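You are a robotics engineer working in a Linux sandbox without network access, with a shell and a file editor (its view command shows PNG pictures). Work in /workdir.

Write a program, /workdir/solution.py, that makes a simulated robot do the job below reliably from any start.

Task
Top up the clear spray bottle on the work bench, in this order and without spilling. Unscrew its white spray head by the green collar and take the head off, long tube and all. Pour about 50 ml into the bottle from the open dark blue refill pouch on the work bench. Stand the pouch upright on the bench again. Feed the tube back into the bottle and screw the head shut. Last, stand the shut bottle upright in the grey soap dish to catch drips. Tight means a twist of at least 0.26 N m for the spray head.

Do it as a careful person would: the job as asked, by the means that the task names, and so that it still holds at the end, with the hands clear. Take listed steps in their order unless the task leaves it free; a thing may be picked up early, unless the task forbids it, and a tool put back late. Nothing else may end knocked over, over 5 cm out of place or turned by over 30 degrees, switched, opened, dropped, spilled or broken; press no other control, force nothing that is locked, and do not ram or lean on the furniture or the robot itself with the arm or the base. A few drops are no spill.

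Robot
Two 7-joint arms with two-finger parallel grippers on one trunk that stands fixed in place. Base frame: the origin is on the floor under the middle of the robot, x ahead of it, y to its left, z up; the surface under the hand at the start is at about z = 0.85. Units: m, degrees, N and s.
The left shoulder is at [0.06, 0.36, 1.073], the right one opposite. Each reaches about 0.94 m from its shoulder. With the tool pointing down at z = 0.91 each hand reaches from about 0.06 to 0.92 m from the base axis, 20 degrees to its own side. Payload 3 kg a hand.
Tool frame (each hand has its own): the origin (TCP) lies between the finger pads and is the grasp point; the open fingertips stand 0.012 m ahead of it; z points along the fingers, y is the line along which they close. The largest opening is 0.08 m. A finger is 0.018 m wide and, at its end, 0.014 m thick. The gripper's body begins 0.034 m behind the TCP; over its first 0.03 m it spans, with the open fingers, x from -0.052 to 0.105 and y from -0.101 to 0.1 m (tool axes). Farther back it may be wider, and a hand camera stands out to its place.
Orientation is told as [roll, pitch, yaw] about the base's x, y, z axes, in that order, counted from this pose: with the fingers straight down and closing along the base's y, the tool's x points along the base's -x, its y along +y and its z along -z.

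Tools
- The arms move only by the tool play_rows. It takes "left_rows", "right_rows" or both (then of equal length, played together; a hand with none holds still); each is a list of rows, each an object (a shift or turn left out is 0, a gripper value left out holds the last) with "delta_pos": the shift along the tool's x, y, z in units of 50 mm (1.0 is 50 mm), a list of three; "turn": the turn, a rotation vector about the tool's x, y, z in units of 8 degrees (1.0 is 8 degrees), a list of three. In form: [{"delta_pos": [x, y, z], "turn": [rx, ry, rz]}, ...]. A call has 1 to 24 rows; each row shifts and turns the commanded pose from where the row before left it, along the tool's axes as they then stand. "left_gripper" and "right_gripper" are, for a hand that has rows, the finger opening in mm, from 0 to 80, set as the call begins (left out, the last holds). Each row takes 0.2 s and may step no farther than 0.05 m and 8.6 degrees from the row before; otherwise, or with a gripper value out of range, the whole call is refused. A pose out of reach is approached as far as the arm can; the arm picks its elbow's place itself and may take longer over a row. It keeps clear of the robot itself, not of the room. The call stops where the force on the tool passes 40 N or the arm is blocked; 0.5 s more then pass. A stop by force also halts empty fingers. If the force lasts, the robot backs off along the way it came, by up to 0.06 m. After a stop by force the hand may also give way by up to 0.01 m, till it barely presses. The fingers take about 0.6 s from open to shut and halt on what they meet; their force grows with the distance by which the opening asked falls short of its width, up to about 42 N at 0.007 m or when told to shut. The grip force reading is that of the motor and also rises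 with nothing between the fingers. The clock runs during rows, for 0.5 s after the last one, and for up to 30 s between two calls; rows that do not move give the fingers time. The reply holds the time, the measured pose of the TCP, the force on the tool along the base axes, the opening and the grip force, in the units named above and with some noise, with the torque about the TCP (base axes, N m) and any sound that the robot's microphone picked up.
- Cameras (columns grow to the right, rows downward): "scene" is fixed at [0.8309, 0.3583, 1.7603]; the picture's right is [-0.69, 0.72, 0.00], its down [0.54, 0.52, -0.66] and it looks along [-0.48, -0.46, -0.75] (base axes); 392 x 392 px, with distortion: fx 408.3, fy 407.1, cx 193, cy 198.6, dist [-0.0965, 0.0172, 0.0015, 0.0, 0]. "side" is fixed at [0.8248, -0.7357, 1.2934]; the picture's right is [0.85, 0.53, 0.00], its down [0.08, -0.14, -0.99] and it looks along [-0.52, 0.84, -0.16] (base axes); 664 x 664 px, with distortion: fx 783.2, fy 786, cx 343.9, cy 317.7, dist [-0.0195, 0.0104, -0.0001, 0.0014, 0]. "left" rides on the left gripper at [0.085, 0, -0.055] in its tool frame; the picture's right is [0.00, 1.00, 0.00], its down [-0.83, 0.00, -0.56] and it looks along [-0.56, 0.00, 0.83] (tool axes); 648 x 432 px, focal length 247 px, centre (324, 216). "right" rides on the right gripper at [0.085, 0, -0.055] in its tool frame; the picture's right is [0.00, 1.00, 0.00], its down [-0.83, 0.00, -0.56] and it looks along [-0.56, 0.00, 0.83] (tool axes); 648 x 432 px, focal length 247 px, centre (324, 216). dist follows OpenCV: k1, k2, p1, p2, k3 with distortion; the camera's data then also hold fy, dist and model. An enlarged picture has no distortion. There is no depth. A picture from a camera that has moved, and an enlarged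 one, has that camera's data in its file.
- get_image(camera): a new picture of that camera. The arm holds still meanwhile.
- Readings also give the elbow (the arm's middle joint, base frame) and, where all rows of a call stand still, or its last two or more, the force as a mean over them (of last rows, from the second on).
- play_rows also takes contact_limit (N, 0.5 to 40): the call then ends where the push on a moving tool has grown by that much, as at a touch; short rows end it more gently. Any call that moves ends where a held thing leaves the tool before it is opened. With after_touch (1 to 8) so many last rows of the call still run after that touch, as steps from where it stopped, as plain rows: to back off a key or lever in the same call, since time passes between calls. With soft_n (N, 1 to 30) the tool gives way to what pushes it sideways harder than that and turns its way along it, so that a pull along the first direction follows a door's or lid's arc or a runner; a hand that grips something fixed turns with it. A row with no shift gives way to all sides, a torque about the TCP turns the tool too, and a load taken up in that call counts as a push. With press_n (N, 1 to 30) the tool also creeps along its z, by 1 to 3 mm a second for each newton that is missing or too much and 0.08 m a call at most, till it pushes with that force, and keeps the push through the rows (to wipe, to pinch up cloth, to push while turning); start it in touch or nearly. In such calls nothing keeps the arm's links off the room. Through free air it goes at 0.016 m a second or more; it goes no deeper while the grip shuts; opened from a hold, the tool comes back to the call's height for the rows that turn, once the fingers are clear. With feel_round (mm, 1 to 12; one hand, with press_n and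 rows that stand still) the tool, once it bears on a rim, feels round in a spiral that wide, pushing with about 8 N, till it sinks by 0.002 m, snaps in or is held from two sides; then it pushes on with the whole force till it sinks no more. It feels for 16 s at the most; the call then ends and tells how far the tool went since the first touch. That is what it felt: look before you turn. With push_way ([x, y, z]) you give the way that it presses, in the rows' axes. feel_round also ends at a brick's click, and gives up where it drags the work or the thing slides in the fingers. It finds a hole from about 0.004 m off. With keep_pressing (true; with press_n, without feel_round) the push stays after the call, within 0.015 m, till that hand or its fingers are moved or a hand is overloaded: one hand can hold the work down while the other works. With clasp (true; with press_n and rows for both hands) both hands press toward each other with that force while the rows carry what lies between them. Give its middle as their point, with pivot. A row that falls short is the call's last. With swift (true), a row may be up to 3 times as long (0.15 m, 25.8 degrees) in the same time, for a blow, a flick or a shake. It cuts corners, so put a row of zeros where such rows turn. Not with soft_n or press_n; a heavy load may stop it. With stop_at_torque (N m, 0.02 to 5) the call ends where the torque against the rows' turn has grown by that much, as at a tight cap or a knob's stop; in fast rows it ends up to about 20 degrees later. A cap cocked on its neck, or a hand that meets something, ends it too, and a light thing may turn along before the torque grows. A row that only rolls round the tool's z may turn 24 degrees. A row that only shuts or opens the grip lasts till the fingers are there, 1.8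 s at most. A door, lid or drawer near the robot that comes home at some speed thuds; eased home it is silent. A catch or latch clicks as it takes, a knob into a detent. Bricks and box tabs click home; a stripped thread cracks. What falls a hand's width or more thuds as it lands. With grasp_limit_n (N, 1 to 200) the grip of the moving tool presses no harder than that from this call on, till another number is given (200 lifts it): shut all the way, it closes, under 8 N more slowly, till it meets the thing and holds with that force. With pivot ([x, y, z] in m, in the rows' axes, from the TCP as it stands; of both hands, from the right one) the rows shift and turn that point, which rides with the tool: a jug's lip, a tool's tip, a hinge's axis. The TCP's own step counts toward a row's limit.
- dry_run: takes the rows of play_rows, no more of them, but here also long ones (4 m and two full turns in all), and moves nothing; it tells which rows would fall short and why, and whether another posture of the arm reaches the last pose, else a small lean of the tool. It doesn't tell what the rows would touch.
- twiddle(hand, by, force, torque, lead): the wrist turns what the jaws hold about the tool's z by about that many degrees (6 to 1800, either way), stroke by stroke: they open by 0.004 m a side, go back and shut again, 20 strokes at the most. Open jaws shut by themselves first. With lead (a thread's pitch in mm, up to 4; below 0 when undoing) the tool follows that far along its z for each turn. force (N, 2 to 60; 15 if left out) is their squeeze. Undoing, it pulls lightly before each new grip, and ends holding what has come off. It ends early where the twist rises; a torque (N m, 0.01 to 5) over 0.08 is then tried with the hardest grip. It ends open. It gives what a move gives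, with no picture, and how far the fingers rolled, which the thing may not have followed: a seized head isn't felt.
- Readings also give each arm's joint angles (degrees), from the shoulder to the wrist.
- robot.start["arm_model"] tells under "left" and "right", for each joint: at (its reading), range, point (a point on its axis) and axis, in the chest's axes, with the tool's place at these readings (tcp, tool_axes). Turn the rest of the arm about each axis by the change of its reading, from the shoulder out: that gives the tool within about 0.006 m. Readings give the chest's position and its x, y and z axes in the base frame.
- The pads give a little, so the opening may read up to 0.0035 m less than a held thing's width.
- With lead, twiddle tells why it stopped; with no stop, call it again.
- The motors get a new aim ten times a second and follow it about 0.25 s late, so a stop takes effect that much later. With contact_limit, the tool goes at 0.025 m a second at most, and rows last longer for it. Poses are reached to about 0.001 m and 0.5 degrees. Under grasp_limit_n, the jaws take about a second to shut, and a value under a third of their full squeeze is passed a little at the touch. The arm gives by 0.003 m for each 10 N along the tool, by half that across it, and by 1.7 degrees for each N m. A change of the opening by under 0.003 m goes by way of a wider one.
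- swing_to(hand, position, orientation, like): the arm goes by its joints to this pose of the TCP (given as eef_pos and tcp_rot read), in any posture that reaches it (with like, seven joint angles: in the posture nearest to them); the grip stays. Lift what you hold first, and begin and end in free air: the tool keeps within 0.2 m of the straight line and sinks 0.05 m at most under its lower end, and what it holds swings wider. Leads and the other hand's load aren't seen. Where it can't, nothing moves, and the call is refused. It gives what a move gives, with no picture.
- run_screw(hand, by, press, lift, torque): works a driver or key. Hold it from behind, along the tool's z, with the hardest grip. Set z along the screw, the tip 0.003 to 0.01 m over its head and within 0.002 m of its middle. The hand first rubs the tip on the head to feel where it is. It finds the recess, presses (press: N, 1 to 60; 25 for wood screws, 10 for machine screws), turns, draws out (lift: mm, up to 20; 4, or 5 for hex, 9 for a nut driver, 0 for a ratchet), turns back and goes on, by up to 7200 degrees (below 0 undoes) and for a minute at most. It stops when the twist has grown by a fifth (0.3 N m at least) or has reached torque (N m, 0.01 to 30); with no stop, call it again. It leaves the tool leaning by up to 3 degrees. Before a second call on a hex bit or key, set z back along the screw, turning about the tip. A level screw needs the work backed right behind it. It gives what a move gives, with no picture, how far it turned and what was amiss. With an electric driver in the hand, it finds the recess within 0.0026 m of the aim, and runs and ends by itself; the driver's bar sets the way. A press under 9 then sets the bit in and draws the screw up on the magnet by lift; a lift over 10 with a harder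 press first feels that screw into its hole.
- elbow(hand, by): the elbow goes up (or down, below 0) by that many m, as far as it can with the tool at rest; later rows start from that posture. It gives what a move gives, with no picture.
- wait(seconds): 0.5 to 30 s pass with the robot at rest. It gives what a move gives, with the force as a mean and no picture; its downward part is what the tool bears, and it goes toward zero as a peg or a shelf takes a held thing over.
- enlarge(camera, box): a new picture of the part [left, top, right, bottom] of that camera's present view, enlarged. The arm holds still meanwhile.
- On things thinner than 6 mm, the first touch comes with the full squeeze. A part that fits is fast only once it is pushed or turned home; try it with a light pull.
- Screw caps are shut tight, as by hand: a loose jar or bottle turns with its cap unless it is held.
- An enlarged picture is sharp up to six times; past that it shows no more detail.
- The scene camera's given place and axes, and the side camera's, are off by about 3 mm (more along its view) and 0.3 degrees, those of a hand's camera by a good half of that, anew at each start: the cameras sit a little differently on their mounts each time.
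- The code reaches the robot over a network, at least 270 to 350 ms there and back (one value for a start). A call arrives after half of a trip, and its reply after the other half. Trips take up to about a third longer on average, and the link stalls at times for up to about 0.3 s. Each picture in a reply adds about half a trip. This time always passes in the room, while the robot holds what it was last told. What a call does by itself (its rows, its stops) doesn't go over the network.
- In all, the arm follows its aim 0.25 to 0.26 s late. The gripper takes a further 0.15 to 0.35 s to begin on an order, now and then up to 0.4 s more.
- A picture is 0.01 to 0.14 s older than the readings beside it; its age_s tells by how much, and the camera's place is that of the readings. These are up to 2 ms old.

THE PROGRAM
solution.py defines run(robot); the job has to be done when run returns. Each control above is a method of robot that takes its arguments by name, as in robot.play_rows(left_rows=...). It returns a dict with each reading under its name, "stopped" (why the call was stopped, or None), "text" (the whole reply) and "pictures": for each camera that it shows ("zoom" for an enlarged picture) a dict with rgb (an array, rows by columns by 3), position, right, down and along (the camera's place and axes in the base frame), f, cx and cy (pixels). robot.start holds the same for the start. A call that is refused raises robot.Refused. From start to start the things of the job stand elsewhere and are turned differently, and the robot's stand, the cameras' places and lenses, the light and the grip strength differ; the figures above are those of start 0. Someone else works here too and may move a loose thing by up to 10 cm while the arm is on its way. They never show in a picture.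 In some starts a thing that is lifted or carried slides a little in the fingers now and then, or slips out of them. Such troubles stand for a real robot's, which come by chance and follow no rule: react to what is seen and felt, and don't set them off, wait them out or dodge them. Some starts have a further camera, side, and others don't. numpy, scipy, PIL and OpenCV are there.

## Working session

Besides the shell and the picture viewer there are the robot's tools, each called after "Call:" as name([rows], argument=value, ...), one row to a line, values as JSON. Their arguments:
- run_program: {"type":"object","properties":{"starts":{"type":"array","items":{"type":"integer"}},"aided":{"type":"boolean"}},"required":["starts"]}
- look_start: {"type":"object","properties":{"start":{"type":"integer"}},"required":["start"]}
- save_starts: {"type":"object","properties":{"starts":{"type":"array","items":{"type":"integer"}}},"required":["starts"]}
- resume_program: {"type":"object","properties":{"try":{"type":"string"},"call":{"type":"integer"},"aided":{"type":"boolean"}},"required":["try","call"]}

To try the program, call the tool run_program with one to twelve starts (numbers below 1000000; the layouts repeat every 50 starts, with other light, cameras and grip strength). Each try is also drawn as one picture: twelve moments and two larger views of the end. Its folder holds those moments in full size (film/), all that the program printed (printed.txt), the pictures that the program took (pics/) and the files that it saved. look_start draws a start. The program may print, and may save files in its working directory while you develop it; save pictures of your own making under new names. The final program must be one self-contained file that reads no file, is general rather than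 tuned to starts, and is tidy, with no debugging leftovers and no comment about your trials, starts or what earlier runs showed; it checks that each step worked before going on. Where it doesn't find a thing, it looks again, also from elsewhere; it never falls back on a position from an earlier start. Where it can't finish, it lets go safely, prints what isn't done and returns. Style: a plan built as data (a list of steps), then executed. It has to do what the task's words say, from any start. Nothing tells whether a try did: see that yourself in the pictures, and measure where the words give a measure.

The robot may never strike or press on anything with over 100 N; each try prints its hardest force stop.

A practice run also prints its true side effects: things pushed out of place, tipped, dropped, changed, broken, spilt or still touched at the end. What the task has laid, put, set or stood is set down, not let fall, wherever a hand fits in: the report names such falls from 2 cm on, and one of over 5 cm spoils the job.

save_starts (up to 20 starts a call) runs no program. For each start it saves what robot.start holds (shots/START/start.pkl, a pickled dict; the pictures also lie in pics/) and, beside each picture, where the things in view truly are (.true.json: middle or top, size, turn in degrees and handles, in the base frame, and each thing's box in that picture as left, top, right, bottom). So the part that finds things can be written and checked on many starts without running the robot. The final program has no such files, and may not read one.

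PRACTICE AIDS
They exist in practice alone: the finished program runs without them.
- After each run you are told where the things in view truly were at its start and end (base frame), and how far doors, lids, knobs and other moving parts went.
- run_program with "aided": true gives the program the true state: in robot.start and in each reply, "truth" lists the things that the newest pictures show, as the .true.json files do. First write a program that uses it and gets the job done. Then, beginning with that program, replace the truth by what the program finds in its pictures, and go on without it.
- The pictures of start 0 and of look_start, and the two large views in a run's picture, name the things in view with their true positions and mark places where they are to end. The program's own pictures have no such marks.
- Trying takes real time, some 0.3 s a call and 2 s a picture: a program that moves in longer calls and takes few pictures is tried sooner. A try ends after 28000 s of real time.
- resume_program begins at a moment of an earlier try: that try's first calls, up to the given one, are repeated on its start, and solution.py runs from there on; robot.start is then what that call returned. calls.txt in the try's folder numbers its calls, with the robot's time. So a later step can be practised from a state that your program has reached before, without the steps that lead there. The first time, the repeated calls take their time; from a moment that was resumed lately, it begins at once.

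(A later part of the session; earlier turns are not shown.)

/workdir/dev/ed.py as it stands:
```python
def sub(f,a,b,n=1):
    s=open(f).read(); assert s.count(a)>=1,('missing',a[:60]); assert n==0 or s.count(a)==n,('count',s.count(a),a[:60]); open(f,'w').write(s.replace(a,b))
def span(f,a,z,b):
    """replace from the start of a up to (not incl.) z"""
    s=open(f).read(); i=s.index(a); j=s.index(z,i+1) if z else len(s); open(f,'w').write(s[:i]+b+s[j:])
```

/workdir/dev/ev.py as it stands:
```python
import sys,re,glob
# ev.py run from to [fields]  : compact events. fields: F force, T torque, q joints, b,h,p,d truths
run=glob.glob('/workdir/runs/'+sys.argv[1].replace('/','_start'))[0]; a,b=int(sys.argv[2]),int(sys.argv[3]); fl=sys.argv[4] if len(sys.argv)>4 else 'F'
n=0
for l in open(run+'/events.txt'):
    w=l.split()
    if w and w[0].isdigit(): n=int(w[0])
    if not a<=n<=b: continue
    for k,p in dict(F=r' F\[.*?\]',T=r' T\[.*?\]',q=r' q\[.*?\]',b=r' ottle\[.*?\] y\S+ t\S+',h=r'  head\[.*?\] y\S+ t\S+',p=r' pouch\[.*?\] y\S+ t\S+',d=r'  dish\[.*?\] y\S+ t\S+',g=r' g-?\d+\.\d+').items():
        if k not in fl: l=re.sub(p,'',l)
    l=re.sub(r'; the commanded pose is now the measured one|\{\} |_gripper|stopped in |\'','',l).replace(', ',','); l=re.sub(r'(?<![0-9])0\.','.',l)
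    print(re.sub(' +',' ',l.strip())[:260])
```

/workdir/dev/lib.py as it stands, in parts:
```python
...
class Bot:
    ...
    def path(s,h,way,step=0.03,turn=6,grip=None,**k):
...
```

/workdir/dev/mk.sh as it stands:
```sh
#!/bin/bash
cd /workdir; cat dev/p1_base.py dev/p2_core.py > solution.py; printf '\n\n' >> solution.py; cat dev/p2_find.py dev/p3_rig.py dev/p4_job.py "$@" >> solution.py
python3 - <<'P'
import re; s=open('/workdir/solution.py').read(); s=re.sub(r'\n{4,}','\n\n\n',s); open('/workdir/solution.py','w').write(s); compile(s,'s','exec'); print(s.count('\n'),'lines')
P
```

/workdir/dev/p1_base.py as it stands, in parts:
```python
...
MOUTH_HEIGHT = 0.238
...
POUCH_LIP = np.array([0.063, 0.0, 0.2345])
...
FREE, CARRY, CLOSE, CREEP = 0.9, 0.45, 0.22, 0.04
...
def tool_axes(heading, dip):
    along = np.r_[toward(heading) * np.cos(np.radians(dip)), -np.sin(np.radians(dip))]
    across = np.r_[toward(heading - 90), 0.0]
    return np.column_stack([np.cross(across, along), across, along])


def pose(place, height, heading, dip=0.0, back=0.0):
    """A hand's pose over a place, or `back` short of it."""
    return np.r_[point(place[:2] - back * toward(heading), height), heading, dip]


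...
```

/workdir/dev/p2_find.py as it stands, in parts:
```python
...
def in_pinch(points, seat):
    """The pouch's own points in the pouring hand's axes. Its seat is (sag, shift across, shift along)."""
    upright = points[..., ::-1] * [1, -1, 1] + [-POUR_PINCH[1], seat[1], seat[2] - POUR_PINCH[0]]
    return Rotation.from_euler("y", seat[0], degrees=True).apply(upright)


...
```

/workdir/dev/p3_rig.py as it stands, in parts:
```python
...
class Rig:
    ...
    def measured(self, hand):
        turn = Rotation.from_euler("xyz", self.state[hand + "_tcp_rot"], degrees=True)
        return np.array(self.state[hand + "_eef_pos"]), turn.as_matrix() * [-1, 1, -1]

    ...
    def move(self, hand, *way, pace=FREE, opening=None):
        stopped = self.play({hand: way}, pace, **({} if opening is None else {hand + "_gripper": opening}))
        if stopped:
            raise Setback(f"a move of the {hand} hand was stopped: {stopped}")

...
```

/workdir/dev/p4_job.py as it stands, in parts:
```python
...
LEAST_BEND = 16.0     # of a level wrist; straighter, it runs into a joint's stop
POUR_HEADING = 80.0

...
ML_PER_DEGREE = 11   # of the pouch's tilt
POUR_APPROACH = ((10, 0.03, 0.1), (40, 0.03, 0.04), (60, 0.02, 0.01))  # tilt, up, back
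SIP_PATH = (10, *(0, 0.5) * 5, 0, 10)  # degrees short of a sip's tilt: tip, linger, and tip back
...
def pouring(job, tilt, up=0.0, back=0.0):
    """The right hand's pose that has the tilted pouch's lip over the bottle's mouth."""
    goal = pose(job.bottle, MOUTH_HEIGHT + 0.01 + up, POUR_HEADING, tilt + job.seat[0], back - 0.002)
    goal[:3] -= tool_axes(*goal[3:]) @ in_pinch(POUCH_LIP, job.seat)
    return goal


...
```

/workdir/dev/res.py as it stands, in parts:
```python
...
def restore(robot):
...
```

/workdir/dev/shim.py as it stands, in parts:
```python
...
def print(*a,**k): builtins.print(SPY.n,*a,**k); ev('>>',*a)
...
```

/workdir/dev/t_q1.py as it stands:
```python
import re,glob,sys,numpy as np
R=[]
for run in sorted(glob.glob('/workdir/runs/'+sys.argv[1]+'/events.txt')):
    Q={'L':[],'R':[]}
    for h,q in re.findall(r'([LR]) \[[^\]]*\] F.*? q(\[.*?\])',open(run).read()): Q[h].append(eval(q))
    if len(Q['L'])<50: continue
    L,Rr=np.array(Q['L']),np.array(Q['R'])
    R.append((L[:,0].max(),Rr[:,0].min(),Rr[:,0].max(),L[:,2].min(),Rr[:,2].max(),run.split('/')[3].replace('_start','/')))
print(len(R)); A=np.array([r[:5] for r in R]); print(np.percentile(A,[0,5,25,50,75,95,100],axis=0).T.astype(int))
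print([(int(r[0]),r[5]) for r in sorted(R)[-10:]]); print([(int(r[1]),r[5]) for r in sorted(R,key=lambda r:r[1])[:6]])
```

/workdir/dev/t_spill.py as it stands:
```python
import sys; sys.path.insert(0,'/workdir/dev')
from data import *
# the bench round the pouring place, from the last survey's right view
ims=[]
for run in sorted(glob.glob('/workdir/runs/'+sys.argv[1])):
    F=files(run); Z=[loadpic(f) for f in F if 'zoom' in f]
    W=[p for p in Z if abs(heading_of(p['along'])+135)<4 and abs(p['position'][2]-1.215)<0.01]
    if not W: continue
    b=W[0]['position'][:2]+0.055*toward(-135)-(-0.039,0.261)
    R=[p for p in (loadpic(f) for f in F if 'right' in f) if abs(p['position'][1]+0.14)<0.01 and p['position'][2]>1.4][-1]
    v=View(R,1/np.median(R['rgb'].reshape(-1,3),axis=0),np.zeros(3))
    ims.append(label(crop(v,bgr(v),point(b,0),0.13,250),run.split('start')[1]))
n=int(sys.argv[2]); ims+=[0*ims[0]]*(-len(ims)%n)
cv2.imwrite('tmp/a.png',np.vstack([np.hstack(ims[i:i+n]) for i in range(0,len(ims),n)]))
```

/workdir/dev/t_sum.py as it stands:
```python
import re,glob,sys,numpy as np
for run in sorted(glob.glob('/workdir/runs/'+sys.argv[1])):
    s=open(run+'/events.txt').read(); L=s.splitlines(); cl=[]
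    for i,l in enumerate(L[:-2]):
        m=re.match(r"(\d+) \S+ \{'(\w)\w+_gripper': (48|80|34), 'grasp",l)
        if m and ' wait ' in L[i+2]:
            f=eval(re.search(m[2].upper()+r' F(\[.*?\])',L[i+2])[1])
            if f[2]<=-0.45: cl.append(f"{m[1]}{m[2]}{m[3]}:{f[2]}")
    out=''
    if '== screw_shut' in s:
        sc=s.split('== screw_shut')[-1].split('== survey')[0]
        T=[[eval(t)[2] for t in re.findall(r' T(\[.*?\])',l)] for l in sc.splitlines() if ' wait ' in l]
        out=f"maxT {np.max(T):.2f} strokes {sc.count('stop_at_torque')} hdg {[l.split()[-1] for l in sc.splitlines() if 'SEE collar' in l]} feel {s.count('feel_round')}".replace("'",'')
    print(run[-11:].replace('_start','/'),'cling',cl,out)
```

```bash
cd /workdir; cat > tmp/x.py <<'P'

SW=[0]
def pouring(job, tilt, up=0.0, back=0.0):
    heading = POUR_HEADING + np.interp(tilt, (10, 60), (0, SW[0]))
    goal = pose(job.bottle, MOUTH_HEIGHT + 0.01 + up, heading, tilt + job.seat[0], back - 0.002)
    goal[:3] -= tool_axes(*goal[3:]) @ in_pinch(POUCH_LIP, job.seat)
    return goal
def run(robot):
    job=restore(robot); rig=job.rig
    def show(g):
        p,a=rig.measured('right'); lip=p+a@in_pinch(POUCH_LIP,job.seat)-g[:3]-tool_axes(*g[3:])@in_pinch(POUCH_LIP,job.seat)
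        print(SW,round(g[4]),np.round(rig.state['right_joint angles']).astype(int).tolist(),'lip',np.round(lip*1000,1).tolist(),'rot',np.round(Rotation.from_matrix(tool_axes(*g[3:]).T@a).as_rotvec(degrees=True),1).tolist(),'elb',round(rig.state['right_elbow'][2],2))
    home=rig.pose['right'].copy()
    for SW[0] in (25,):
        for st in POUR_APPROACH+((72,0,0),(78,0,0),(72,0,0))+POUR_APPROACH[::-1]:
            g=pouring(job,*st); rig.move('right',g,pace=CLOSE); show(g)
        rig.move('right',home,pace=CLOSE); show(home)
P
python3 dev/res.py 040/1759 140 tmp/x.py
```

```text
1503 lines
pour
```

Call:
resume_program(try="040_start1759", call=140, aided=true)

```text
start 1759: the program ran to its end; ended at 346 s after 15 calls; force stops 0; side effects: spray bench/cap is still touched; pouch bench is still touched; picture: runs/041_start1759/film.png
truly, at the start (base frame, m): spray bottle middle [0.409, 0.15, 0.969], turned -90.0 degrees; open refill pouch middle [0.345, -0.146, 0.975], turned 81.0 degrees; bench top top [0.635, 0.03, 0.85], turned -90.0 degrees; soap dish middle [0.51, 0.009, 0.862], turned 86.0 degrees; spray head middle [0.409, 0.149, 0.999], turned -90.0 degrees; spray nozzle middle [0.409, 0.102, 1.12], turned to 90.0 degrees (shut 0.0, open 90.0); trigger middle [0.409, 0.116, 1.088], turned to -0.0 degrees (shut 0.0, open 19.0); measuring jug middle [0.62, -0.22, 0.922], turned -120.0 degrees
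truly, at the end (base frame, m): spray bottle middle [0.519, 0.151, 0.969], turned -90.0 degrees; open refill pouch middle [0.408, -0.321, 1.014], turned 80.0 degrees; bench top top [0.635, 0.03, 0.85], turned -90.0 degrees; soap dish middle [0.51, 0.009, 0.862], turned 86.0 degrees; spray head middle [0.484, 0.412, 1.05], turned -95.0 degrees; trigger middle [0.481, 0.379, 1.139], turned to -0.0 degrees (shut 0.0, open 19.0); spray nozzle middle [0.479, 0.364, 1.171], turned to 90.0 degrees (shut 0.0, open 90.0); scouring sponge middle [0.61, 0.4, 0.865]; bottle brush middle [0.504, -0.55, 0.882], turned -88.0 degrees; measuring jug middle [0.62, -0.22, 0.922], turned -120.0 degrees; funnel middle [0.729, 0.32, 0.912], turned -90.0 degrees; bar of soap middle [0.76, 0.56, 0.865], turned -75.0 degrees; washing up bowl middle [0.729, -0.55, 0.925], turned -90.0 degrees
truly, parts that move: spray nozzle turns from 0 (shut) to 90 (open) degrees: 90 at the start, 90 to 90 on the way, 90 at the end; trigger turns from 0 (shut) to 19 (open) degrees: -0 at the start, -0 to -0 on the way, -0 at the end
145 [25] 9 [43, -17, -19, 143, 100, 54, 51] lip [0.3, -0.5, 0.9] rot [0.2, 0.1, 0.1] elb 1.4
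146 [25] 39 [42, -3, -12, 114, 56, 57, 88] lip [-1.2, -0.9, -0.2] rot [-0.2, 0.1, -0.2] elb 1.39
147 [25] 59 [45, 10, -10, 92, 32, 70, 102] lip [-1.2, -0.4, 0.6] rot [0.2, -0.2, -0.3] elb 1.37
148 [25] 71 [49, 15, -9, 84, 20, 74, 111] lip [-1.2, -0.7, -0.0] rot [0.1, -0.0, 0.0] elb 1.36
149 [25] 77 [51, 18, -9, 78, 15, 79, 115] lip [-1.8, 0.9, 0.5] rot [0.1, 0.2, -0.2] elb 1.35
150 [25] 71 [49, 15, -9, 84, 20, 74, 111] lip [-1.0, 0.4, -0.2] rot [-0.3, -0.2, -0.0] elb 1.36
151 [25] 59 [44, 10, -9, 92, 32, 70, 102] lip [-1.2, -0.0, 1.7] rot [0.2, -0.0, -0.1] elb 1.37
152 [25] 39 [41, -2, -11, 114, 56, 57, 88] lip [-0.7, -0.1, -0.4] rot [0.1, -0.1, -0.1] elb 1.39
153 [25] 9 [43, -17, -20, 143, 100, 54, 50] lip [-0.3, 0.9, -1.3] rot [0.2, -0.1, -0.0] elb 1.4
155 [25] 0 [19, -31, -54, 154, 59, 89, 50] lip [-0.8, 0.4, -0.3] rot [-0.2, 0.2, 0.0] elb 1.37
```

```bash
cd /workdir; python3 - <<'P'
import sys; sys.path.insert(0,'dev')
from ed import *
f='dev/p4_job.py'
sub(f,'POUR_HEADING = 80.0','POUCH_HEADING = 80.0  # of its mouth, while it stands ready')
sub(f,'''    goal = pose(job.bottle, MOUTH_HEIGHT + 0.01 + up, POUR_HEADING, tilt + job.seat[0], back - 0.002)
''','''    heading = np.interp(tilt, (45, 70), (POUCH_HEADING, POURING_HEADING))
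    goal = pose(job.bottle, MOUTH_HEIGHT + 0.01 + up, heading, tilt + job.seat[0], back - 0.002)
''')
sub(f,'POUR_HEADING','POUCH_HEADING',0)
sub(f,'POURING_HEADING','POUR_HEADING',0)
sub(f,'''POUR_APPROACH = ((10, 0.03, 0.1), (40, 0.03, 0.04), (60, 0.02, 0.01))''','''POUR_HEADING = 110   # at full tilt; it keeps the wrist off its stop
POUR_APPROACH = ((10, 0.03, 0.1), (40, 0.03, 0.04), (60, 0.025, 0.01))''')
P
grep -n 'POU.._HEADING\|POUR_HEADING' dev/p4_job.py; dev/mk.sh dev/shim.py
```

```text
161:POUCH_HEADING = 80.0  # of its mouth, while it stands ready
243:    if -0.13 < ahead < 0.07 and -0.56 < aside < -0.445 and abs(wrap(job.pouch[2] - POUCH_HEADING)) < 10:
262:    carry(job, "right", [spot], 170 + wrap(heading + POUCH_HEADING - job.pouch[2] - 170))
264:    job.pouch = confirm(POUCH, [rig.look("right")], np.r_[spot, POUCH_HEADING, 0], SETTLING)
424:POUR_HEADING = 110   # at full tilt; it keeps the wrist off its stop
473:    heading = np.interp(tilt, (45, 70), (POUCH_HEADING, POUR_HEADING))
1476 lines
```

Call:
run_program(starts=[1809,1859,1812,1837,1840,1800,1801,1803,1804,1808,1841,1849], aided=true)

```text
start 1809: the program ran to its end; ended at 724 s after 356 calls; force stops 0; side effects: none; picture: runs/042_start1809/film.png
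truly, at the start (base frame, m): spray bottle middle [0.409, 0.15, 0.969], turned -90.0 degrees; open refill pouch middle [0.345, -0.146, 0.975], turned 81.0 degrees; bench top top [0.635, 0.03, 0.85], turned -90.0 degrees; soap dish middle [0.51, 0.009, 0.862], turned 86.0 degrees; spray head middle [0.409, 0.149, 0.999], turned -90.0 degrees; spray nozzle middle [0.409, 0.102, 1.12], turned to 90.0 degrees (shut 0.0, open 90.0); trigger middle [0.409, 0.116, 1.088], turned to -0.0 degrees (shut 0.0, open 19.0)
truly, at the end (base frame, m): spray bottle middle [0.512, 0.008, 0.978], turned -85.0 degrees; open refill pouch middle [0.408, -0.316, 0.975], turned 81.0 degrees; bench top top [0.635, 0.03, 0.85], turned -90.0 degrees; soap dish middle [0.51, 0.009, 0.862], turned 86.0 degrees
truly, parts that move: spray nozzle turns from 0 (shut) to 90 (open) degrees: 90 at the start, 90 to 90 on the way, 90 at the end; trigger turns from 0 (shut) to 19 (open) degrees: -0 at the start, -0 to -0 on the way, -0 at the end; middle bench drawer slides from 0 (shut) to 340 (open) mm: 0 at the start, 0 to 0 on the way, 0 at the end; right bench drawer slides from 0 (shut) to 340 (open) mm: 0 at the start, 0 to 0 on the way, 0 at the end
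356 Done: poured about 51 ml.

start 1859: the program ran to its end; ended at 703 s after 362 calls; force stops 0; side effects: none; picture: runs/042_start1859/film.png
truly, at the start (base frame, m): spray bottle middle [0.409, 0.15, 0.969], turned -90.0 degrees; open refill pouch middle [0.345, -0.146, 0.975], turned 81.0 degrees; bench top top [0.635, 0.03, 0.85], turned -90.0 degrees; soap dish middle [0.51, 0.009, 0.862], turned 86.0 degrees; spray head middle [0.409, 0.149, 0.999], turned -90.0 degrees; spray nozzle middle [0.409, 0.102, 1.12], turned to 90.0 degrees (shut 0.0, open 90.0); trigger middle [0.409, 0.116, 1.088], turned to -0.0 degrees (shut 0.0, open 19.0)
truly, at the end (base frame, m): spray bottle middle [0.521, 0.012, 0.978], turned -75.0 degrees; open refill pouch middle [0.41, -0.317, 0.975], turned 81.0 degrees; bench top top [0.635, 0.03, 0.85], turned -90.0 degrees; soap dish middle [0.51, 0.009, 0.862], turned 86.0 degrees
truly, parts that move: spray nozzle turns from 0 (shut) to 90 (open) degrees: 90 at the start, 90 to 90 on the way, 90 at the end; trigger turns from 0 (shut) to 19 (open) degrees: -0 at the start, -0 to -0 on the way, -0 at the end; middle bench drawer slides from 0 (shut) to 340 (open) mm: 0 at the start, 0 to 0 on the way, 0 at the end; right bench drawer slides from 0 (shut) to 340 (open) mm: 0 at the start, 0 to 0 on the way, 0 at the end
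362 Done: poured about 51 ml.

start 1812: the program ran to its end; ended at 744 s after 374 calls; force stops 0; side effects: none; picture: runs/042_start1812/film.png
truly, at the start (base frame, m): spray bottle middle [0.368, 0.1, 0.969], turned -90.0 degrees; open refill pouch middle [0.41, -0.22, 0.975], turned -94.0 degrees; bench top top [0.585, -0.02, 0.85], turned -90.0 degrees; soap dish middle [0.437, -0.025, 0.862], turned -8.0 degrees; spray head middle [0.368, 0.1, 0.999], turned -90.0 degrees; spray nozzle middle [0.368, 0.052, 1.12], turned to 90.0 degrees (shut 0.0, open 90.0); trigger middle [0.368, 0.067, 1.088], turned to -0.0 degrees (shut 0.0, open 19.0)
truly, at the end (base frame, m): spray bottle middle [0.44, -0.024, 0.978], turned -20.0 degrees; open refill pouch middle [0.363, -0.375, 0.975], turned 81.0 degrees; bench top top [0.585, -0.02, 0.85], turned -90.0 degrees; soap dish middle [0.437, -0.025, 0.862], turned -8.0 degrees; spray nozzle middle [0.483, -0.046, 1.129], turned to 90.0 degrees (shut 0.0, open 90.0)
truly, parts that move: spray nozzle turns from 0 (shut) to 90 (open) degrees: 90 at the start, 90 to 90 on the way, 90 at the end; trigger turns from 0 (shut) to 19 (open) degrees: -0 at the start, -0 to -0 on the way, -0 at the end; middle bench drawer slides from 0 (shut) to 340 (open) mm: 0 at the start, 0 to 0 on the way, 0 at the end; right bench drawer slides from 0 (shut) to 340 (open) mm: 0 at the start, 0 to 0 on the way, 0 at the end
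374 Done: poured about 51 ml.

start 1837: the program ran to its end; ended at 768 s after 401 calls; force stops 0; side effects: none; picture: runs/042_start1837/film.png
truly, at the start (base frame, m): spray bottle middle [0.36, 0.1, 0.969], turned -90.0 degrees; open refill pouch middle [0.531, 0.011, 0.975], turned 41.0 degrees; bench top top [0.585, -0.02, 0.85], turned -90.0 degrees; soap dish middle [0.437, 0.359, 0.862], turned -36.0 degrees; spray nozzle middle [0.36, 0.052, 1.12], turned to 90.0 degrees (shut 0.0, open 90.0); trigger middle [0.36, 0.066, 1.088], turned to -0.0 degrees (shut 0.0, open 19.0); spray head middle [0.36, 0.099, 0.999], turned -90.0 degrees
truly, at the end (base frame, m): spray bottle middle [0.438, 0.358, 0.978], turned -19.0 degrees; open refill pouch middle [0.341, -0.4, 0.975], turned 81.0 degrees; bench top top [0.585, -0.02, 0.85], turned -90.0 degrees; soap dish middle [0.437, 0.359, 0.862], turned -36.0 degrees; spray head middle [0.438, 0.358, 1.009], turned -30.0 degrees; spray nozzle middle [0.479, 0.334, 1.129], turned to 90.0 degrees (shut 0.0, open 90.0); trigger middle [0.467, 0.342, 1.098], turned to -0.0 degrees (shut 0.0, open 19.0)
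truly, parts that move: spray nozzle turns from 0 (shut) to 90 (open) degrees: 90 at the start, 90 to 90 on the way, 90 at the end; trigger turns from 0 (shut) to 19 (open) degrees: -0 at the start, -0 to -0 on the way, -0 at the end; middle bench drawer slides from 0 (shut) to 340 (open) mm: 0 at the start, 0 to 0 on the way, 0 at the end; right bench drawer slides from 0 (shut) to 340 (open) mm: 0 at the start, 0 to 0 on the way, 0 at the end; left bench drawer slides from 0 (shut) to 340 (open) mm: 0 at the start, 0 to 0 on the way, 0 at the end
401 Done: poured about 51 ml.

start 1840: the program ran to its end; ended at 733 s after 353 calls; force stops 0; side effects: none; picture: runs/042_start1840/film.png
truly, at the start (base frame, m): spray bottle middle [0.384, 0.1, 0.969], turned -90.0 degrees; open refill pouch middle [0.542, -0.075, 0.975], turned 88.0 degrees; bench top top [0.585, -0.02, 0.85], turned -90.0 degrees; soap dish middle [0.511, 0.107, 0.862], turned -98.0 degrees; spray nozzle middle [0.384, 0.052, 1.12], turned to 90.0 degrees (shut 0.0, open 90.0); spray head middle [0.384, 0.099, 0.999], turned -90.0 degrees; trigger middle [0.384, 0.066, 1.088], turned to -0.0 degrees (shut 0.0, open 19.0)
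truly, at the end (base frame, m): spray bottle middle [0.512, 0.108, 0.978], turned -88.0 degrees; open refill pouch middle [0.371, -0.486, 0.975], turned 80.0 degrees; bench top top [0.585, -0.02, 0.85], turned -90.0 degrees; soap dish middle [0.511, 0.107, 0.862], turned -98.0 degrees; spray head middle [0.512, 0.107, 1.009], turned -98.0 degrees
truly, parts that move: spray nozzle turns from 0 (shut) to 90 (open) degrees: 90 at the start, 90 to 90 on the way, 90 at the end; trigger turns from 0 (shut) to 19 (open) degrees: -0 at the start, -0 to -0 on the way, -0 at the end; middle bench drawer slides from 0 (shut) to 340 (open) mm: 0 at the start, 0 to 0 on the way, 0 at the end; right bench drawer slides from 0 (shut) to 340 (open) mm: 0 at the start, 0 to 0 on the way, 0 at the end
353 Done: poured about 51 ml.

start 1800: the program ran to its end; ended at 752 s after 389 calls; force stops 0; side effects: none; picture: runs/042_start1800/film.png
truly, at the start (base frame, m): spray bottle middle [0.462, 0.1, 0.969], turned -90.0 degrees; open refill pouch middle [0.446, -0.179, 0.975], turned 166.0 degrees; bench top top [0.585, -0.02, 0.85], turned -90.0 degrees; soap dish middle [0.612, 0.061, 0.862], turned 53.0 degrees; spray head middle [0.462, 0.099, 0.999], turned -90.0 degrees; spray nozzle middle [0.462, 0.052, 1.12], turned to 90.0 degrees (shut 0.0, open 90.0); trigger middle [0.462, 0.066, 1.088], turned to -0.0 degrees (shut 0.0, open 19.0); junior shampoo bottle middle [0.87, 0.17, 1.439], turned -80.0 degrees
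truly, at the end (base frame, m): spray bottle middle [0.607, 0.061, 0.978], turned -100.0 degrees; open refill pouch middle [0.401, -0.418, 0.975], turned 82.0 degrees; bench top top [0.585, -0.02, 0.85], turned -90.0 degrees; soap dish middle [0.612, 0.061, 0.862], turned 53.0 degrees
truly, parts that move: spray nozzle turns from 0 (shut) to 90 (open) degrees: 90 at the start, 90 to 90 on the way, 90 at the end; trigger turns from 0 (shut) to 19 (open) degrees: -0 at the start, -0 to -0 on the way, -0 at the end; middle bench drawer slides from 0 (shut) to 340 (open) mm: 0 at the start, 0 to 0 on the way, 0 at the end; right bench drawer slides from 0 (shut) to 340 (open) mm: 0 at the start, 0 to 0 on the way, 0 at the end
389 Done: poured about 51 ml.

start 1801: the program ran to its end; ended at 742 s after 371 calls; force stops 0; side effects: none; picture: runs/042_start1801/film.png
truly, at the start (base frame, m): spray bottle middle [0.523, 0.05, 0.969], turned -90.0 degrees; open refill pouch middle [0.376, -0.17, 0.975], turned 22.0 degrees; bench top top [0.635, -0.07, 0.85], turned -90.0 degrees; soap dish middle [0.646, 0.082, 0.862], turned 12.0 degrees; spray head middle [0.523, 0.05, 0.999], turned -90.0 degrees; spray nozzle middle [0.523, 0.002, 1.12], turned to 90.0 degrees (shut 0.0, open 90.0); trigger middle [0.523, 0.017, 1.088], turned to -0.0 degrees (shut 0.0, open 19.0)
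truly, at the end (base frame, m): spray bottle middle [0.643, 0.082, 0.978], turned 0.0 degrees; open refill pouch middle [0.401, -0.416, 0.975], turned 81.0 degrees; bench top top [0.635, -0.07, 0.85], turned -90.0 degrees; soap dish middle [0.646, 0.082, 0.862], turned 12.0 degrees
truly, parts that move: spray nozzle turns from 0 (shut) to 90 (open) degrees: 90 at the start, 90 to 90 on the way, 90 at the end; trigger turns from 0 (shut) to 19 (open) degrees: -0 at the start, -0 to -0 on the way, -0 at the end; middle bench drawer slides from 0 (shut) to 340 (open) mm: 0 at the start, 0 to 0 on the way, 0 at the end; right bench drawer slides from 0 (shut) to 340 (open) mm: 0 at the start, 0 to 0 on the way, 0 at the end; left bench drawer slides from 0 (shut) to 340 (open) mm: 0 at the start, 0 to 0 on the way, 0 at the end
371 Done: poured about 57 ml.

start 1803: the program ran to its end; ended at 740 s after 373 calls; force stops 0; side effects: none; picture: runs/042_start1803/film.png
truly, at the start (base frame, m): spray bottle middle [0.469, 0.1, 0.969], turned -90.0 degrees; open refill pouch middle [0.331, -0.214, 0.975], turned -12.0 degrees; bench top top [0.585, -0.02, 0.85], turned -90.0 degrees; soap dish middle [0.605, 0.069, 0.862], turned -37.0 degrees; spray head middle [0.469, 0.099, 0.999], turned -90.0 degrees; spray nozzle middle [0.469, 0.052, 1.12], turned to 90.0 degrees (shut 0.0, open 90.0); trigger middle [0.469, 0.066, 1.088], turned to -0.0 degrees (shut 0.0, open 19.0); junior shampoo bottle middle [0.87, 0.17, 1.439], turned -80.0 degrees; shower gel bottle middle [0.87, 0.06, 1.43], turned -98.0 degrees; soda crystals tub middle [0.87, 0.33, 1.405], turned -89.0 degrees
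truly, at the end (base frame, m): spray bottle middle [0.605, 0.068, 0.978], turned -28.0 degrees; open refill pouch middle [0.402, -0.416, 0.975], turned 81.0 degrees; bench top top [0.585, -0.02, 0.85], turned -90.0 degrees; soap dish middle [0.605, 0.069, 0.862], turned -37.0 degrees
truly, parts that move: spray nozzle turns from 0 (shut) to 90 (open) degrees: 90 at the start, 90 to 90 on the way, 90 at the end; trigger turns from 0 (shut) to 19 (open) degrees: -0 at the start, -0 to -0 on the way, -0 at the end; middle bench drawer slides from 0 (shut) to 340 (open) mm: 0 at the start, 0 to 0 on the way, 0 at the end; right bench drawer slides from 0 (shut) to 340 (open) mm: 0 at the start, 0 to 0 on the way, 0 at the end
373 Done: poured about 50 ml.

start 1804: the program ran to its end; ended at 746 s after 386 calls; force stops 0; side effects: none; picture: runs/042_start1804/film.png
truly, at the start (base frame, m): spray bottle middle [0.43, 0.063, 0.969], turned -90.0 degrees; open refill pouch middle [0.283, -0.067, 0.975], turned 148.0 degrees; bench top top [0.585, -0.02, 0.85], turned -90.0 degrees; soap dish middle [0.621, -0.029, 0.862], turned -99.0 degrees; spray head middle [0.43, 0.062, 0.999], turned -90.0 degrees; spray nozzle middle [0.43, 0.015, 1.12], turned to 90.0 degrees (shut 0.0, open 90.0); trigger middle [0.43, 0.029, 1.088], turned to -0.0 degrees (shut 0.0, open 19.0); clay mask jar middle [0.87, -0.19, 1.367], turned -80.0 degrees; lid middle [0.87, -0.19, 1.39], turned -80.0 degrees; mouthwash bottle middle [0.87, -0.06, 1.448], turned -89.0 degrees; junior shampoo bottle middle [0.87, 0.17, 1.439], turned -80.0 degrees; soda crystals tub middle [0.87, 0.33, 1.405], turned -89.0 degrees; shower gel bottle middle [0.87, 0.06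, 1.43], turned -98.0 degrees
truly, at the end (base frame, m): spray bottle middle [0.613, -0.034, 0.978], turned -84.0 degrees; open refill pouch middle [0.398, -0.415, 0.975], turned 81.0 degrees; bench top top [0.585, -0.02, 0.85], turned -90.0 degrees; soap dish middle [0.621, -0.029, 0.862], turned -99.0 degrees
truly, parts that move: spray nozzle turns from 0 (shut) to 90 (open) degrees: 90 at the start, 90 to 90 on the way, 90 at the end; trigger turns from 0 (shut) to 19 (open) degrees: -0 at the start, -0 to -0 on the way, -0 at the end; middle bench drawer slides from 0 (shut) to 340 (open) mm: 0 at the start, 0 to 0 on the way, 0 at the end; right bench drawer slides from 0 (shut) to 340 (open) mm: 0 at the start, 0 to 0 on the way, 0 at the end
386 Done: poured about 51 ml.

start 1808: the program ran to its end; ended at 831 s after 426 calls; force stops 0; side effects: none; picture: runs/042_start1808/film.png
truly, at the start (base frame, m): spray bottle middle [0.482, 0.1, 0.969], turned -90.0 degrees; open refill pouch middle [0.481, -0.248, 0.975], turned 60.0 degrees; bench top top [0.685, -0.02, 0.85], turned -90.0 degrees; soap dish middle [0.633, 0.219, 0.862], turned -146.0 degrees; spray head middle [0.482, 0.099, 0.999], turned -90.0 degrees; spray nozzle middle [0.482, 0.052, 1.12], turned to 90.0 degrees (shut 0.0, open 90.0); trigger middle [0.482, 0.066, 1.088], turned to -0.0 degrees (shut 0.0, open 19.0)
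truly, at the end (base frame, m): spray bottle middle [0.626, 0.224, 0.978], turned -135.0 degrees; open refill pouch middle [0.409, -0.418, 0.975], turned 81.0 degrees; bench top top [0.685, -0.02, 0.85], turned -90.0 degrees; soap dish middle [0.633, 0.219, 0.862], turned -146.0 degrees; spray nozzle middle [0.589, 0.193, 1.129], turned to 90.0 degrees (shut 0.0, open 90.0); spray head middle [0.626, 0.223, 1.009], turned -140.0 degrees; trigger middle [0.6, 0.202, 1.098], turned to -0.0 degrees (shut 0.0, open 19.0)
truly, parts that move: spray nozzle turns from 0 (shut) to 90 (open) degrees: 90 at the start, 90 to 90 on the way, 90 at the end; trigger turns from 0 (shut) to 19 (open) degrees: -0 at the start, -0 to -0 on the way, -0 at the end; middle bench drawer slides from 0 (shut) to 340 (open) mm: 0 at the start, 0 to 0 on the way, 0 at the end; right bench drawer slides from 0 (shut) to 340 (open) mm: 0 at the start, 0 to 0 on the way, 0 at the end; soap dispenser pump slides from 0 (shut) to 13 (open) mm: -0 at the start, -0 to -0 on the way, -0 at the end; left bench drawer slides from 0 (shut) to 340 (open) mm: 0 at the start, 0 to 0 on the way, 0 at the end
426 Done: poured about 51 ml.

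start 1841: the program ran to its end; ended at 746 s after 378 calls; force stops 0; side effects: none; picture: runs/042_start1841/film.png
truly, at the start (base frame, m): spray bottle middle [0.43, -0.042, 0.969], turned -90.0 degrees; open refill pouch middle [0.475, -0.146, 0.975], turned 178.0 degrees; bench top top [0.585, -0.07, 0.85], turned -90.0 degrees; soap dish middle [0.606, 0.103, 0.862], turned -18.0 degrees; spray nozzle middle [0.43, -0.09, 1.12], turned to 90.0 degrees (shut 0.0, open 90.0); trigger middle [0.43, -0.075, 1.088], turned to -0.0 degrees (shut 0.0, open 19.0); spray head middle [0.43, -0.042, 0.999], turned -90.0 degrees; soda crystals tub middle [0.87, 0.28, 1.405], turned -89.0 degrees; lid middle [0.87, 0.28, 1.466], turned -89.0 degrees; clay mask jar middle [0.87, -0.24, 1.367], turned -80.0 degrees; lid middle [0.87, -0.24, 1.39], turned -80.0 degrees; mouthwash bottle middle [0.87, -0.11, 1.448], turned -89.0 degrees
truly, at the end (base frame, m): spray bottle middle [0.605, 0.103, 0.978], turned -5.0 degrees; open refill pouch middle [0.402, -0.419, 0.975], turned 82.0 degrees; bench top top [0.585, -0.07, 0.85], turned -90.0 degrees; soap dish middle [0.606, 0.103, 0.862], turned -17.0 degrees
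truly, parts that move: spray nozzle turns from 0 (shut) to 90 (open) degrees: 90 at the start, 90 to 90 on the way, 90 at the end; trigger turns from 0 (shut) to 19 (open) degrees: -0 at the start, -0 to -0 on the way, -0 at the end; middle bench drawer slides from 0 (shut) to 340 (open) mm: 0 at the start, 0 to 0 on the way, 0 at the end
378 Done: poured about 51 ml.

start 1849: the program ran to its end; ended at 824 s after 429 calls; force stops 0; side effects: none; picture: runs/042_start1849/film.png
truly, at the start (base frame, m): spray bottle middle [0.58, -0.004, 0.969], turned -90.0 degrees; open refill pouch middle [0.759, -0.077, 0.975], turned -141.0 degrees; bench top top [0.735, -0.07, 0.85], turned -90.0 degrees; soap dish middle [0.688, 0.122, 0.862], turned -23.0 degrees; spray nozzle middle [0.58, -0.052, 1.12], turned to 90.0 degrees (shut 0.0, open 90.0); trigger middle [0.58, -0.037, 1.088], turned to -0.0 degrees (shut 0.0, open 19.0); spray head middle [0.58, -0.004, 0.999], turned -90.0 degrees
truly, at the end (base frame, m): spray bottle middle [0.688, 0.12, 0.978], turned -12.0 degrees; open refill pouch middle [0.462, -0.416, 0.975], turned 81.0 degrees; bench top top [0.735, -0.07, 0.85], turned -90.0 degrees; soap dish middle [0.688, 0.122, 0.862], turned -23.0 degrees
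truly, parts that move: spray nozzle turns from 0 (shut) to 90 (open) degrees: 90 at the start, 90 to 90 on the way, 90 at the end; trigger turns from 0 (shut) to 19 (open) degrees: -0 at the start, -0 to -0 on the way, -0 at the end; middle bench drawer slides from 0 (shut) to 340 (open) mm: 0 at the start, 0 to 0 on the way, 0 at the end; right bench drawer slides from 0 (shut) to 340 (open) mm: 0 at the start, 0 to 0 on the way, 0 at the end; left bench drawer slides from 0 (shut) to 340 (open) mm: 0 at the start, 0 to 0 on the way, 0 at the end
26 Setback: the pouch is not seen where it was expected.
429 Done: poured about 51 ml.
```

```bash
cd /workdir; for d in runs/042_*; do [ -f $d/events.txt ] && echo -n "$d: " && grep 'SEE level' $d/events.txt | awk '{if(NR==1){b=$4; printf "(%s) ", b}; printf "%.0f ", $4-b}' && echo -n ' | ' && grep 'SEE seat' $d/events.txt | awk '{printf "%s%s ", $4,$NF}' && echo -n ' | ' && awk '/^== pour/{p=1} /^== stand_pouch/{p=0} p' $d/events.txt | grep 'SEE neck' | awk '{printf "%s ", $8}' && echo; done; python3 dev/t_q1.py '042*' | head -6; python3 dev/t_sum.py '042*'; python3 dev/t_spill.py '042*' 6; python3 dev/ev.py 042/1849 8 32 p | cut -c1-200
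```

```text
runs/042_start1800: (62.4) 0 8 26 44 51  | [0.5,1.21 [-0.0,1.17 [0.4,1.05 [1.0,0.86 [1.0,0.93 [1.4,0.95  | 0.4 0.4 0.4 0.36 0.38 
runs/042_start1801: (60.2) 0 6 16 30 57  | [-0.5,1.3 [-0.8,1.11 [-0.4,0.96 [-1.4,0.75 [-1.4,0.72 [0.7,0.79  | 0.32 0.35 0.35 0.36 0.33 
runs/042_start1803: (67.5) 0 7 24 44 50  | [0.4,1.32 [0.2,1.2 [0.2,1.0 [0.9,0.87 [1.0,0.92 [1.3,0.93  | 0.35 0.38 0.37 0.35 0.36 
runs/042_start1804: (68.2) 0 5 23 44 50  | [-0.1,1.3 [-0.3,1.16 [-0.3,1.01 [0.9,0.81 [0.9,0.91 [0.9,0.92  | 0.34 0.32 0.33 0.31 0.32 
runs/042_start1808: (62.1) 0 7 22 41 50  | [-0.5,1.27 [-0.7,1.15 [-0.5,0.99 [0.3,0.8 [0.4,0.82 [0.4,0.85  | 0.34 0.33 0.32 0.33 0.32 
runs/042_start1809: (63.4) 0 5 20 41 51  | [-0.3,1.15 [-0.6,1.16 [-0.6,1.0 [0.2,0.87 [0.3,0.93 [0.5,0.97  | 0.33 0.32 0.32 0.31 0.28 
runs/042_start1812: (62.4) 0 7 25 43 51  | [-0.1,1.28 [-0.4,1.14 [0.0,0.93 [0.9,0.89 [0.9,0.95 [1.3,0.93  | 0.32 0.32 0.3 0.29 0.31 
runs/042_start1837: (69.4) 0 5 21 39 51  | [-0.5,1.28 [-1.1,1.17 [-0.8,1.06 [0.3,0.84 [0.3,0.88 [0.5,0.91  | 0.3 0.28 0.28 0.27 0.24 
runs/042_start1840: (58.9) 0 7 22 41 51  | [-0.4,1.38 [-0.7,1.2 [-0.5,1.07 [0.3,0.83 [0.4,0.86 [0.5,0.89  | 0.34 0.33 0.31 0.31 0.3 
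runs/042_start1841: (53.1) 0 5 19 39 51  | [-0.5,1.29 [-1.1,1.2 [-1.1,1.08 [-0.1,0.83 [0.0,0.89 [0.2,0.91  | 0.28 0.27 0.25 0.25 0.24 
runs/042_start1849: (68.8) 0 7 21 41 51  | [-0.4,1.27 [-0.8,1.17 [-0.5,0.96 [0.2,0.8 [0.4,0.83 [0.7,0.85  | 0.36 0.36 0.35 0.37 0.34 
runs/042_start1859: (55.0) 0 7 23 44 51  | [0.2,1.23 [-0.3,1.16 [-0.6,1.05 [0.5,0.88 [0.5,0.97 [0.3,1.0  | 0.31 0.31 0.32 0.28 0.31 
12
[[  14   16   32   39   45   90   96]
 [ -63  -58  -32  -19  -15  -10   -9]
 [  37   37   51   55   64  161  163]
 [-102  -95  -65  -58  -47  -35  -35]
 [  23   25   30   34   41   71   75]]
2/1800 cling [] maxT 0.47 strokes 5 hdg [8, 8, 8, 8, 6, 6] feel 1
2/1801 cling [] maxT 0.48 strokes 5 hdg [1, 2, 1, 1, -8, -8] feel 1
2/1803 cling [] maxT 0.50 strokes 5 hdg [-1, -4, -4, -4, -4, -4] feel 1
2/1804 cling ['74r48:-0.46'] maxT 0.46 strokes 5 hdg [4, 4, 4, 3, 3, 3] feel 1
2/1808 cling [] maxT 0.44 strokes 5 hdg [-1, -2, -2, -2, -2, -3] feel 1
2/1809 cling [] maxT 0.44 strokes 5 hdg [4, 4, 3, 3, 2, 2] feel 1
2/1812 cling [] maxT 0.49 strokes 5 hdg [1, 0, 0, 0, -1, 0] feel 1
2/1837 cling [] maxT 0.48 strokes 5 hdg [5, 5, 5, 4, 3, 3] feel 1
2/1840 cling [] maxT 0.43 strokes 5 hdg [6, 5, 6, 3, -1, -1] feel 1
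2/1841 cling [] maxT 0.45 strokes 5 hdg [2, 1, 1, 1, 1, 1] feel 1
2/1849 cling [] maxT 0.48 strokes 5 hdg [-5, -5, -4, -5, -5, -5] feel 0
2/1859 cling [] maxT 0.44 strokes 5 hdg [7, 8, 8, 6, 5, 5] feel 1
9 24.3 {left: 80} L [.3591,.3792,1.4178] w.0799 | pouch[.759,-.077,.975] y-141.0 t0
== park_pouch 9
10 dry right hand would fall short: row 1 (row 1: the arm is stretched; short by .013 m and 1.0 degrees; a
11 dry every row is in reach
12 28.4 R [.759,-.0764,1.1911] w.0798 | pouch[.759,-.077,.975] y-141.0 t0
SEE pouch [4] [.7582,-.0764,220.2381,.0] .5 err [-.8,.6] 1
14 32.9 {right: 34} R [.7603,-.0778,1.0852] w.0337 | pouch[.759,-.077,.975] y-141.0 t0
15 34.5 {right: 0,grasp_limit_n: 200} R [.7603,-.0778,1.0852] w.0019 | pouch[.76,-.078,.976] y-140.0 t0
16 36.3 R [.7583,-.0784,1.1165] w.0019 | pouch[.758,-.078,1.007] y-140.0 t0
17 41.8 R [.4601,-.4205,1.1156] w.0019 | pouch[.46,-.42,1.006] y-140.0 t0
18 46.8 R [.4593,-.4208,1.1153] w.0019 | pouch[.459,-.42,1.006] y150.0 t0
19 51.8 R [.4597,-.4208,1.1148] w.0019 | pouch[.46,-.42,1.005] y80.0 t0
20 55.5 {contact_limit: 2.5} R [.46,-.4213,1.0921] w.0019 | pouch[.46,-.421,.982] y80.0 t0
21 57.6 {contact_limit: 2.5} R [.46,-.4198,1.085] w.0019 STOP row 7 (right hand): the force on the tool changed by as much as was asked; the commanded pose now lies on the rows line,as far along as th
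22 59.2 {right: 34,grasp_limit_n: 200} R [.4599,-.4199,1.085] w.0338 | pouch[.46,-.419,.975] y80.0 t0
23 60.6 R [.4608,-.421,1.0883] w.0338 | pouch[.46,-.419,.975] y80.0 t0
24 wait L R
25 64.0 R [.4632,-.3945,1.1629] w.0338 | pouch[.46,-.419,.975] y80.0 t0
SEE pouch [5] [.4615,-.418,81.2423,.0] .24 NONE err [1.5,1.0] 1
>> Setback: the pouch is not seen where it was expected.
27 66.8 {left: 80} L [.3596,.3799,1.4208] w.0799 | pouch[.46,-.419,.975] y80.0 t0
29 71.5 {right: 80} R [.361,-.36,1.4216] w.0799 | pouch[.46,-.419,.975] y80.0 t0
31 74.5 {left: 80} L [.3598,.14,1.4201] w.0799 | pouch[.46,-.419,.975] y80.0 t0
```

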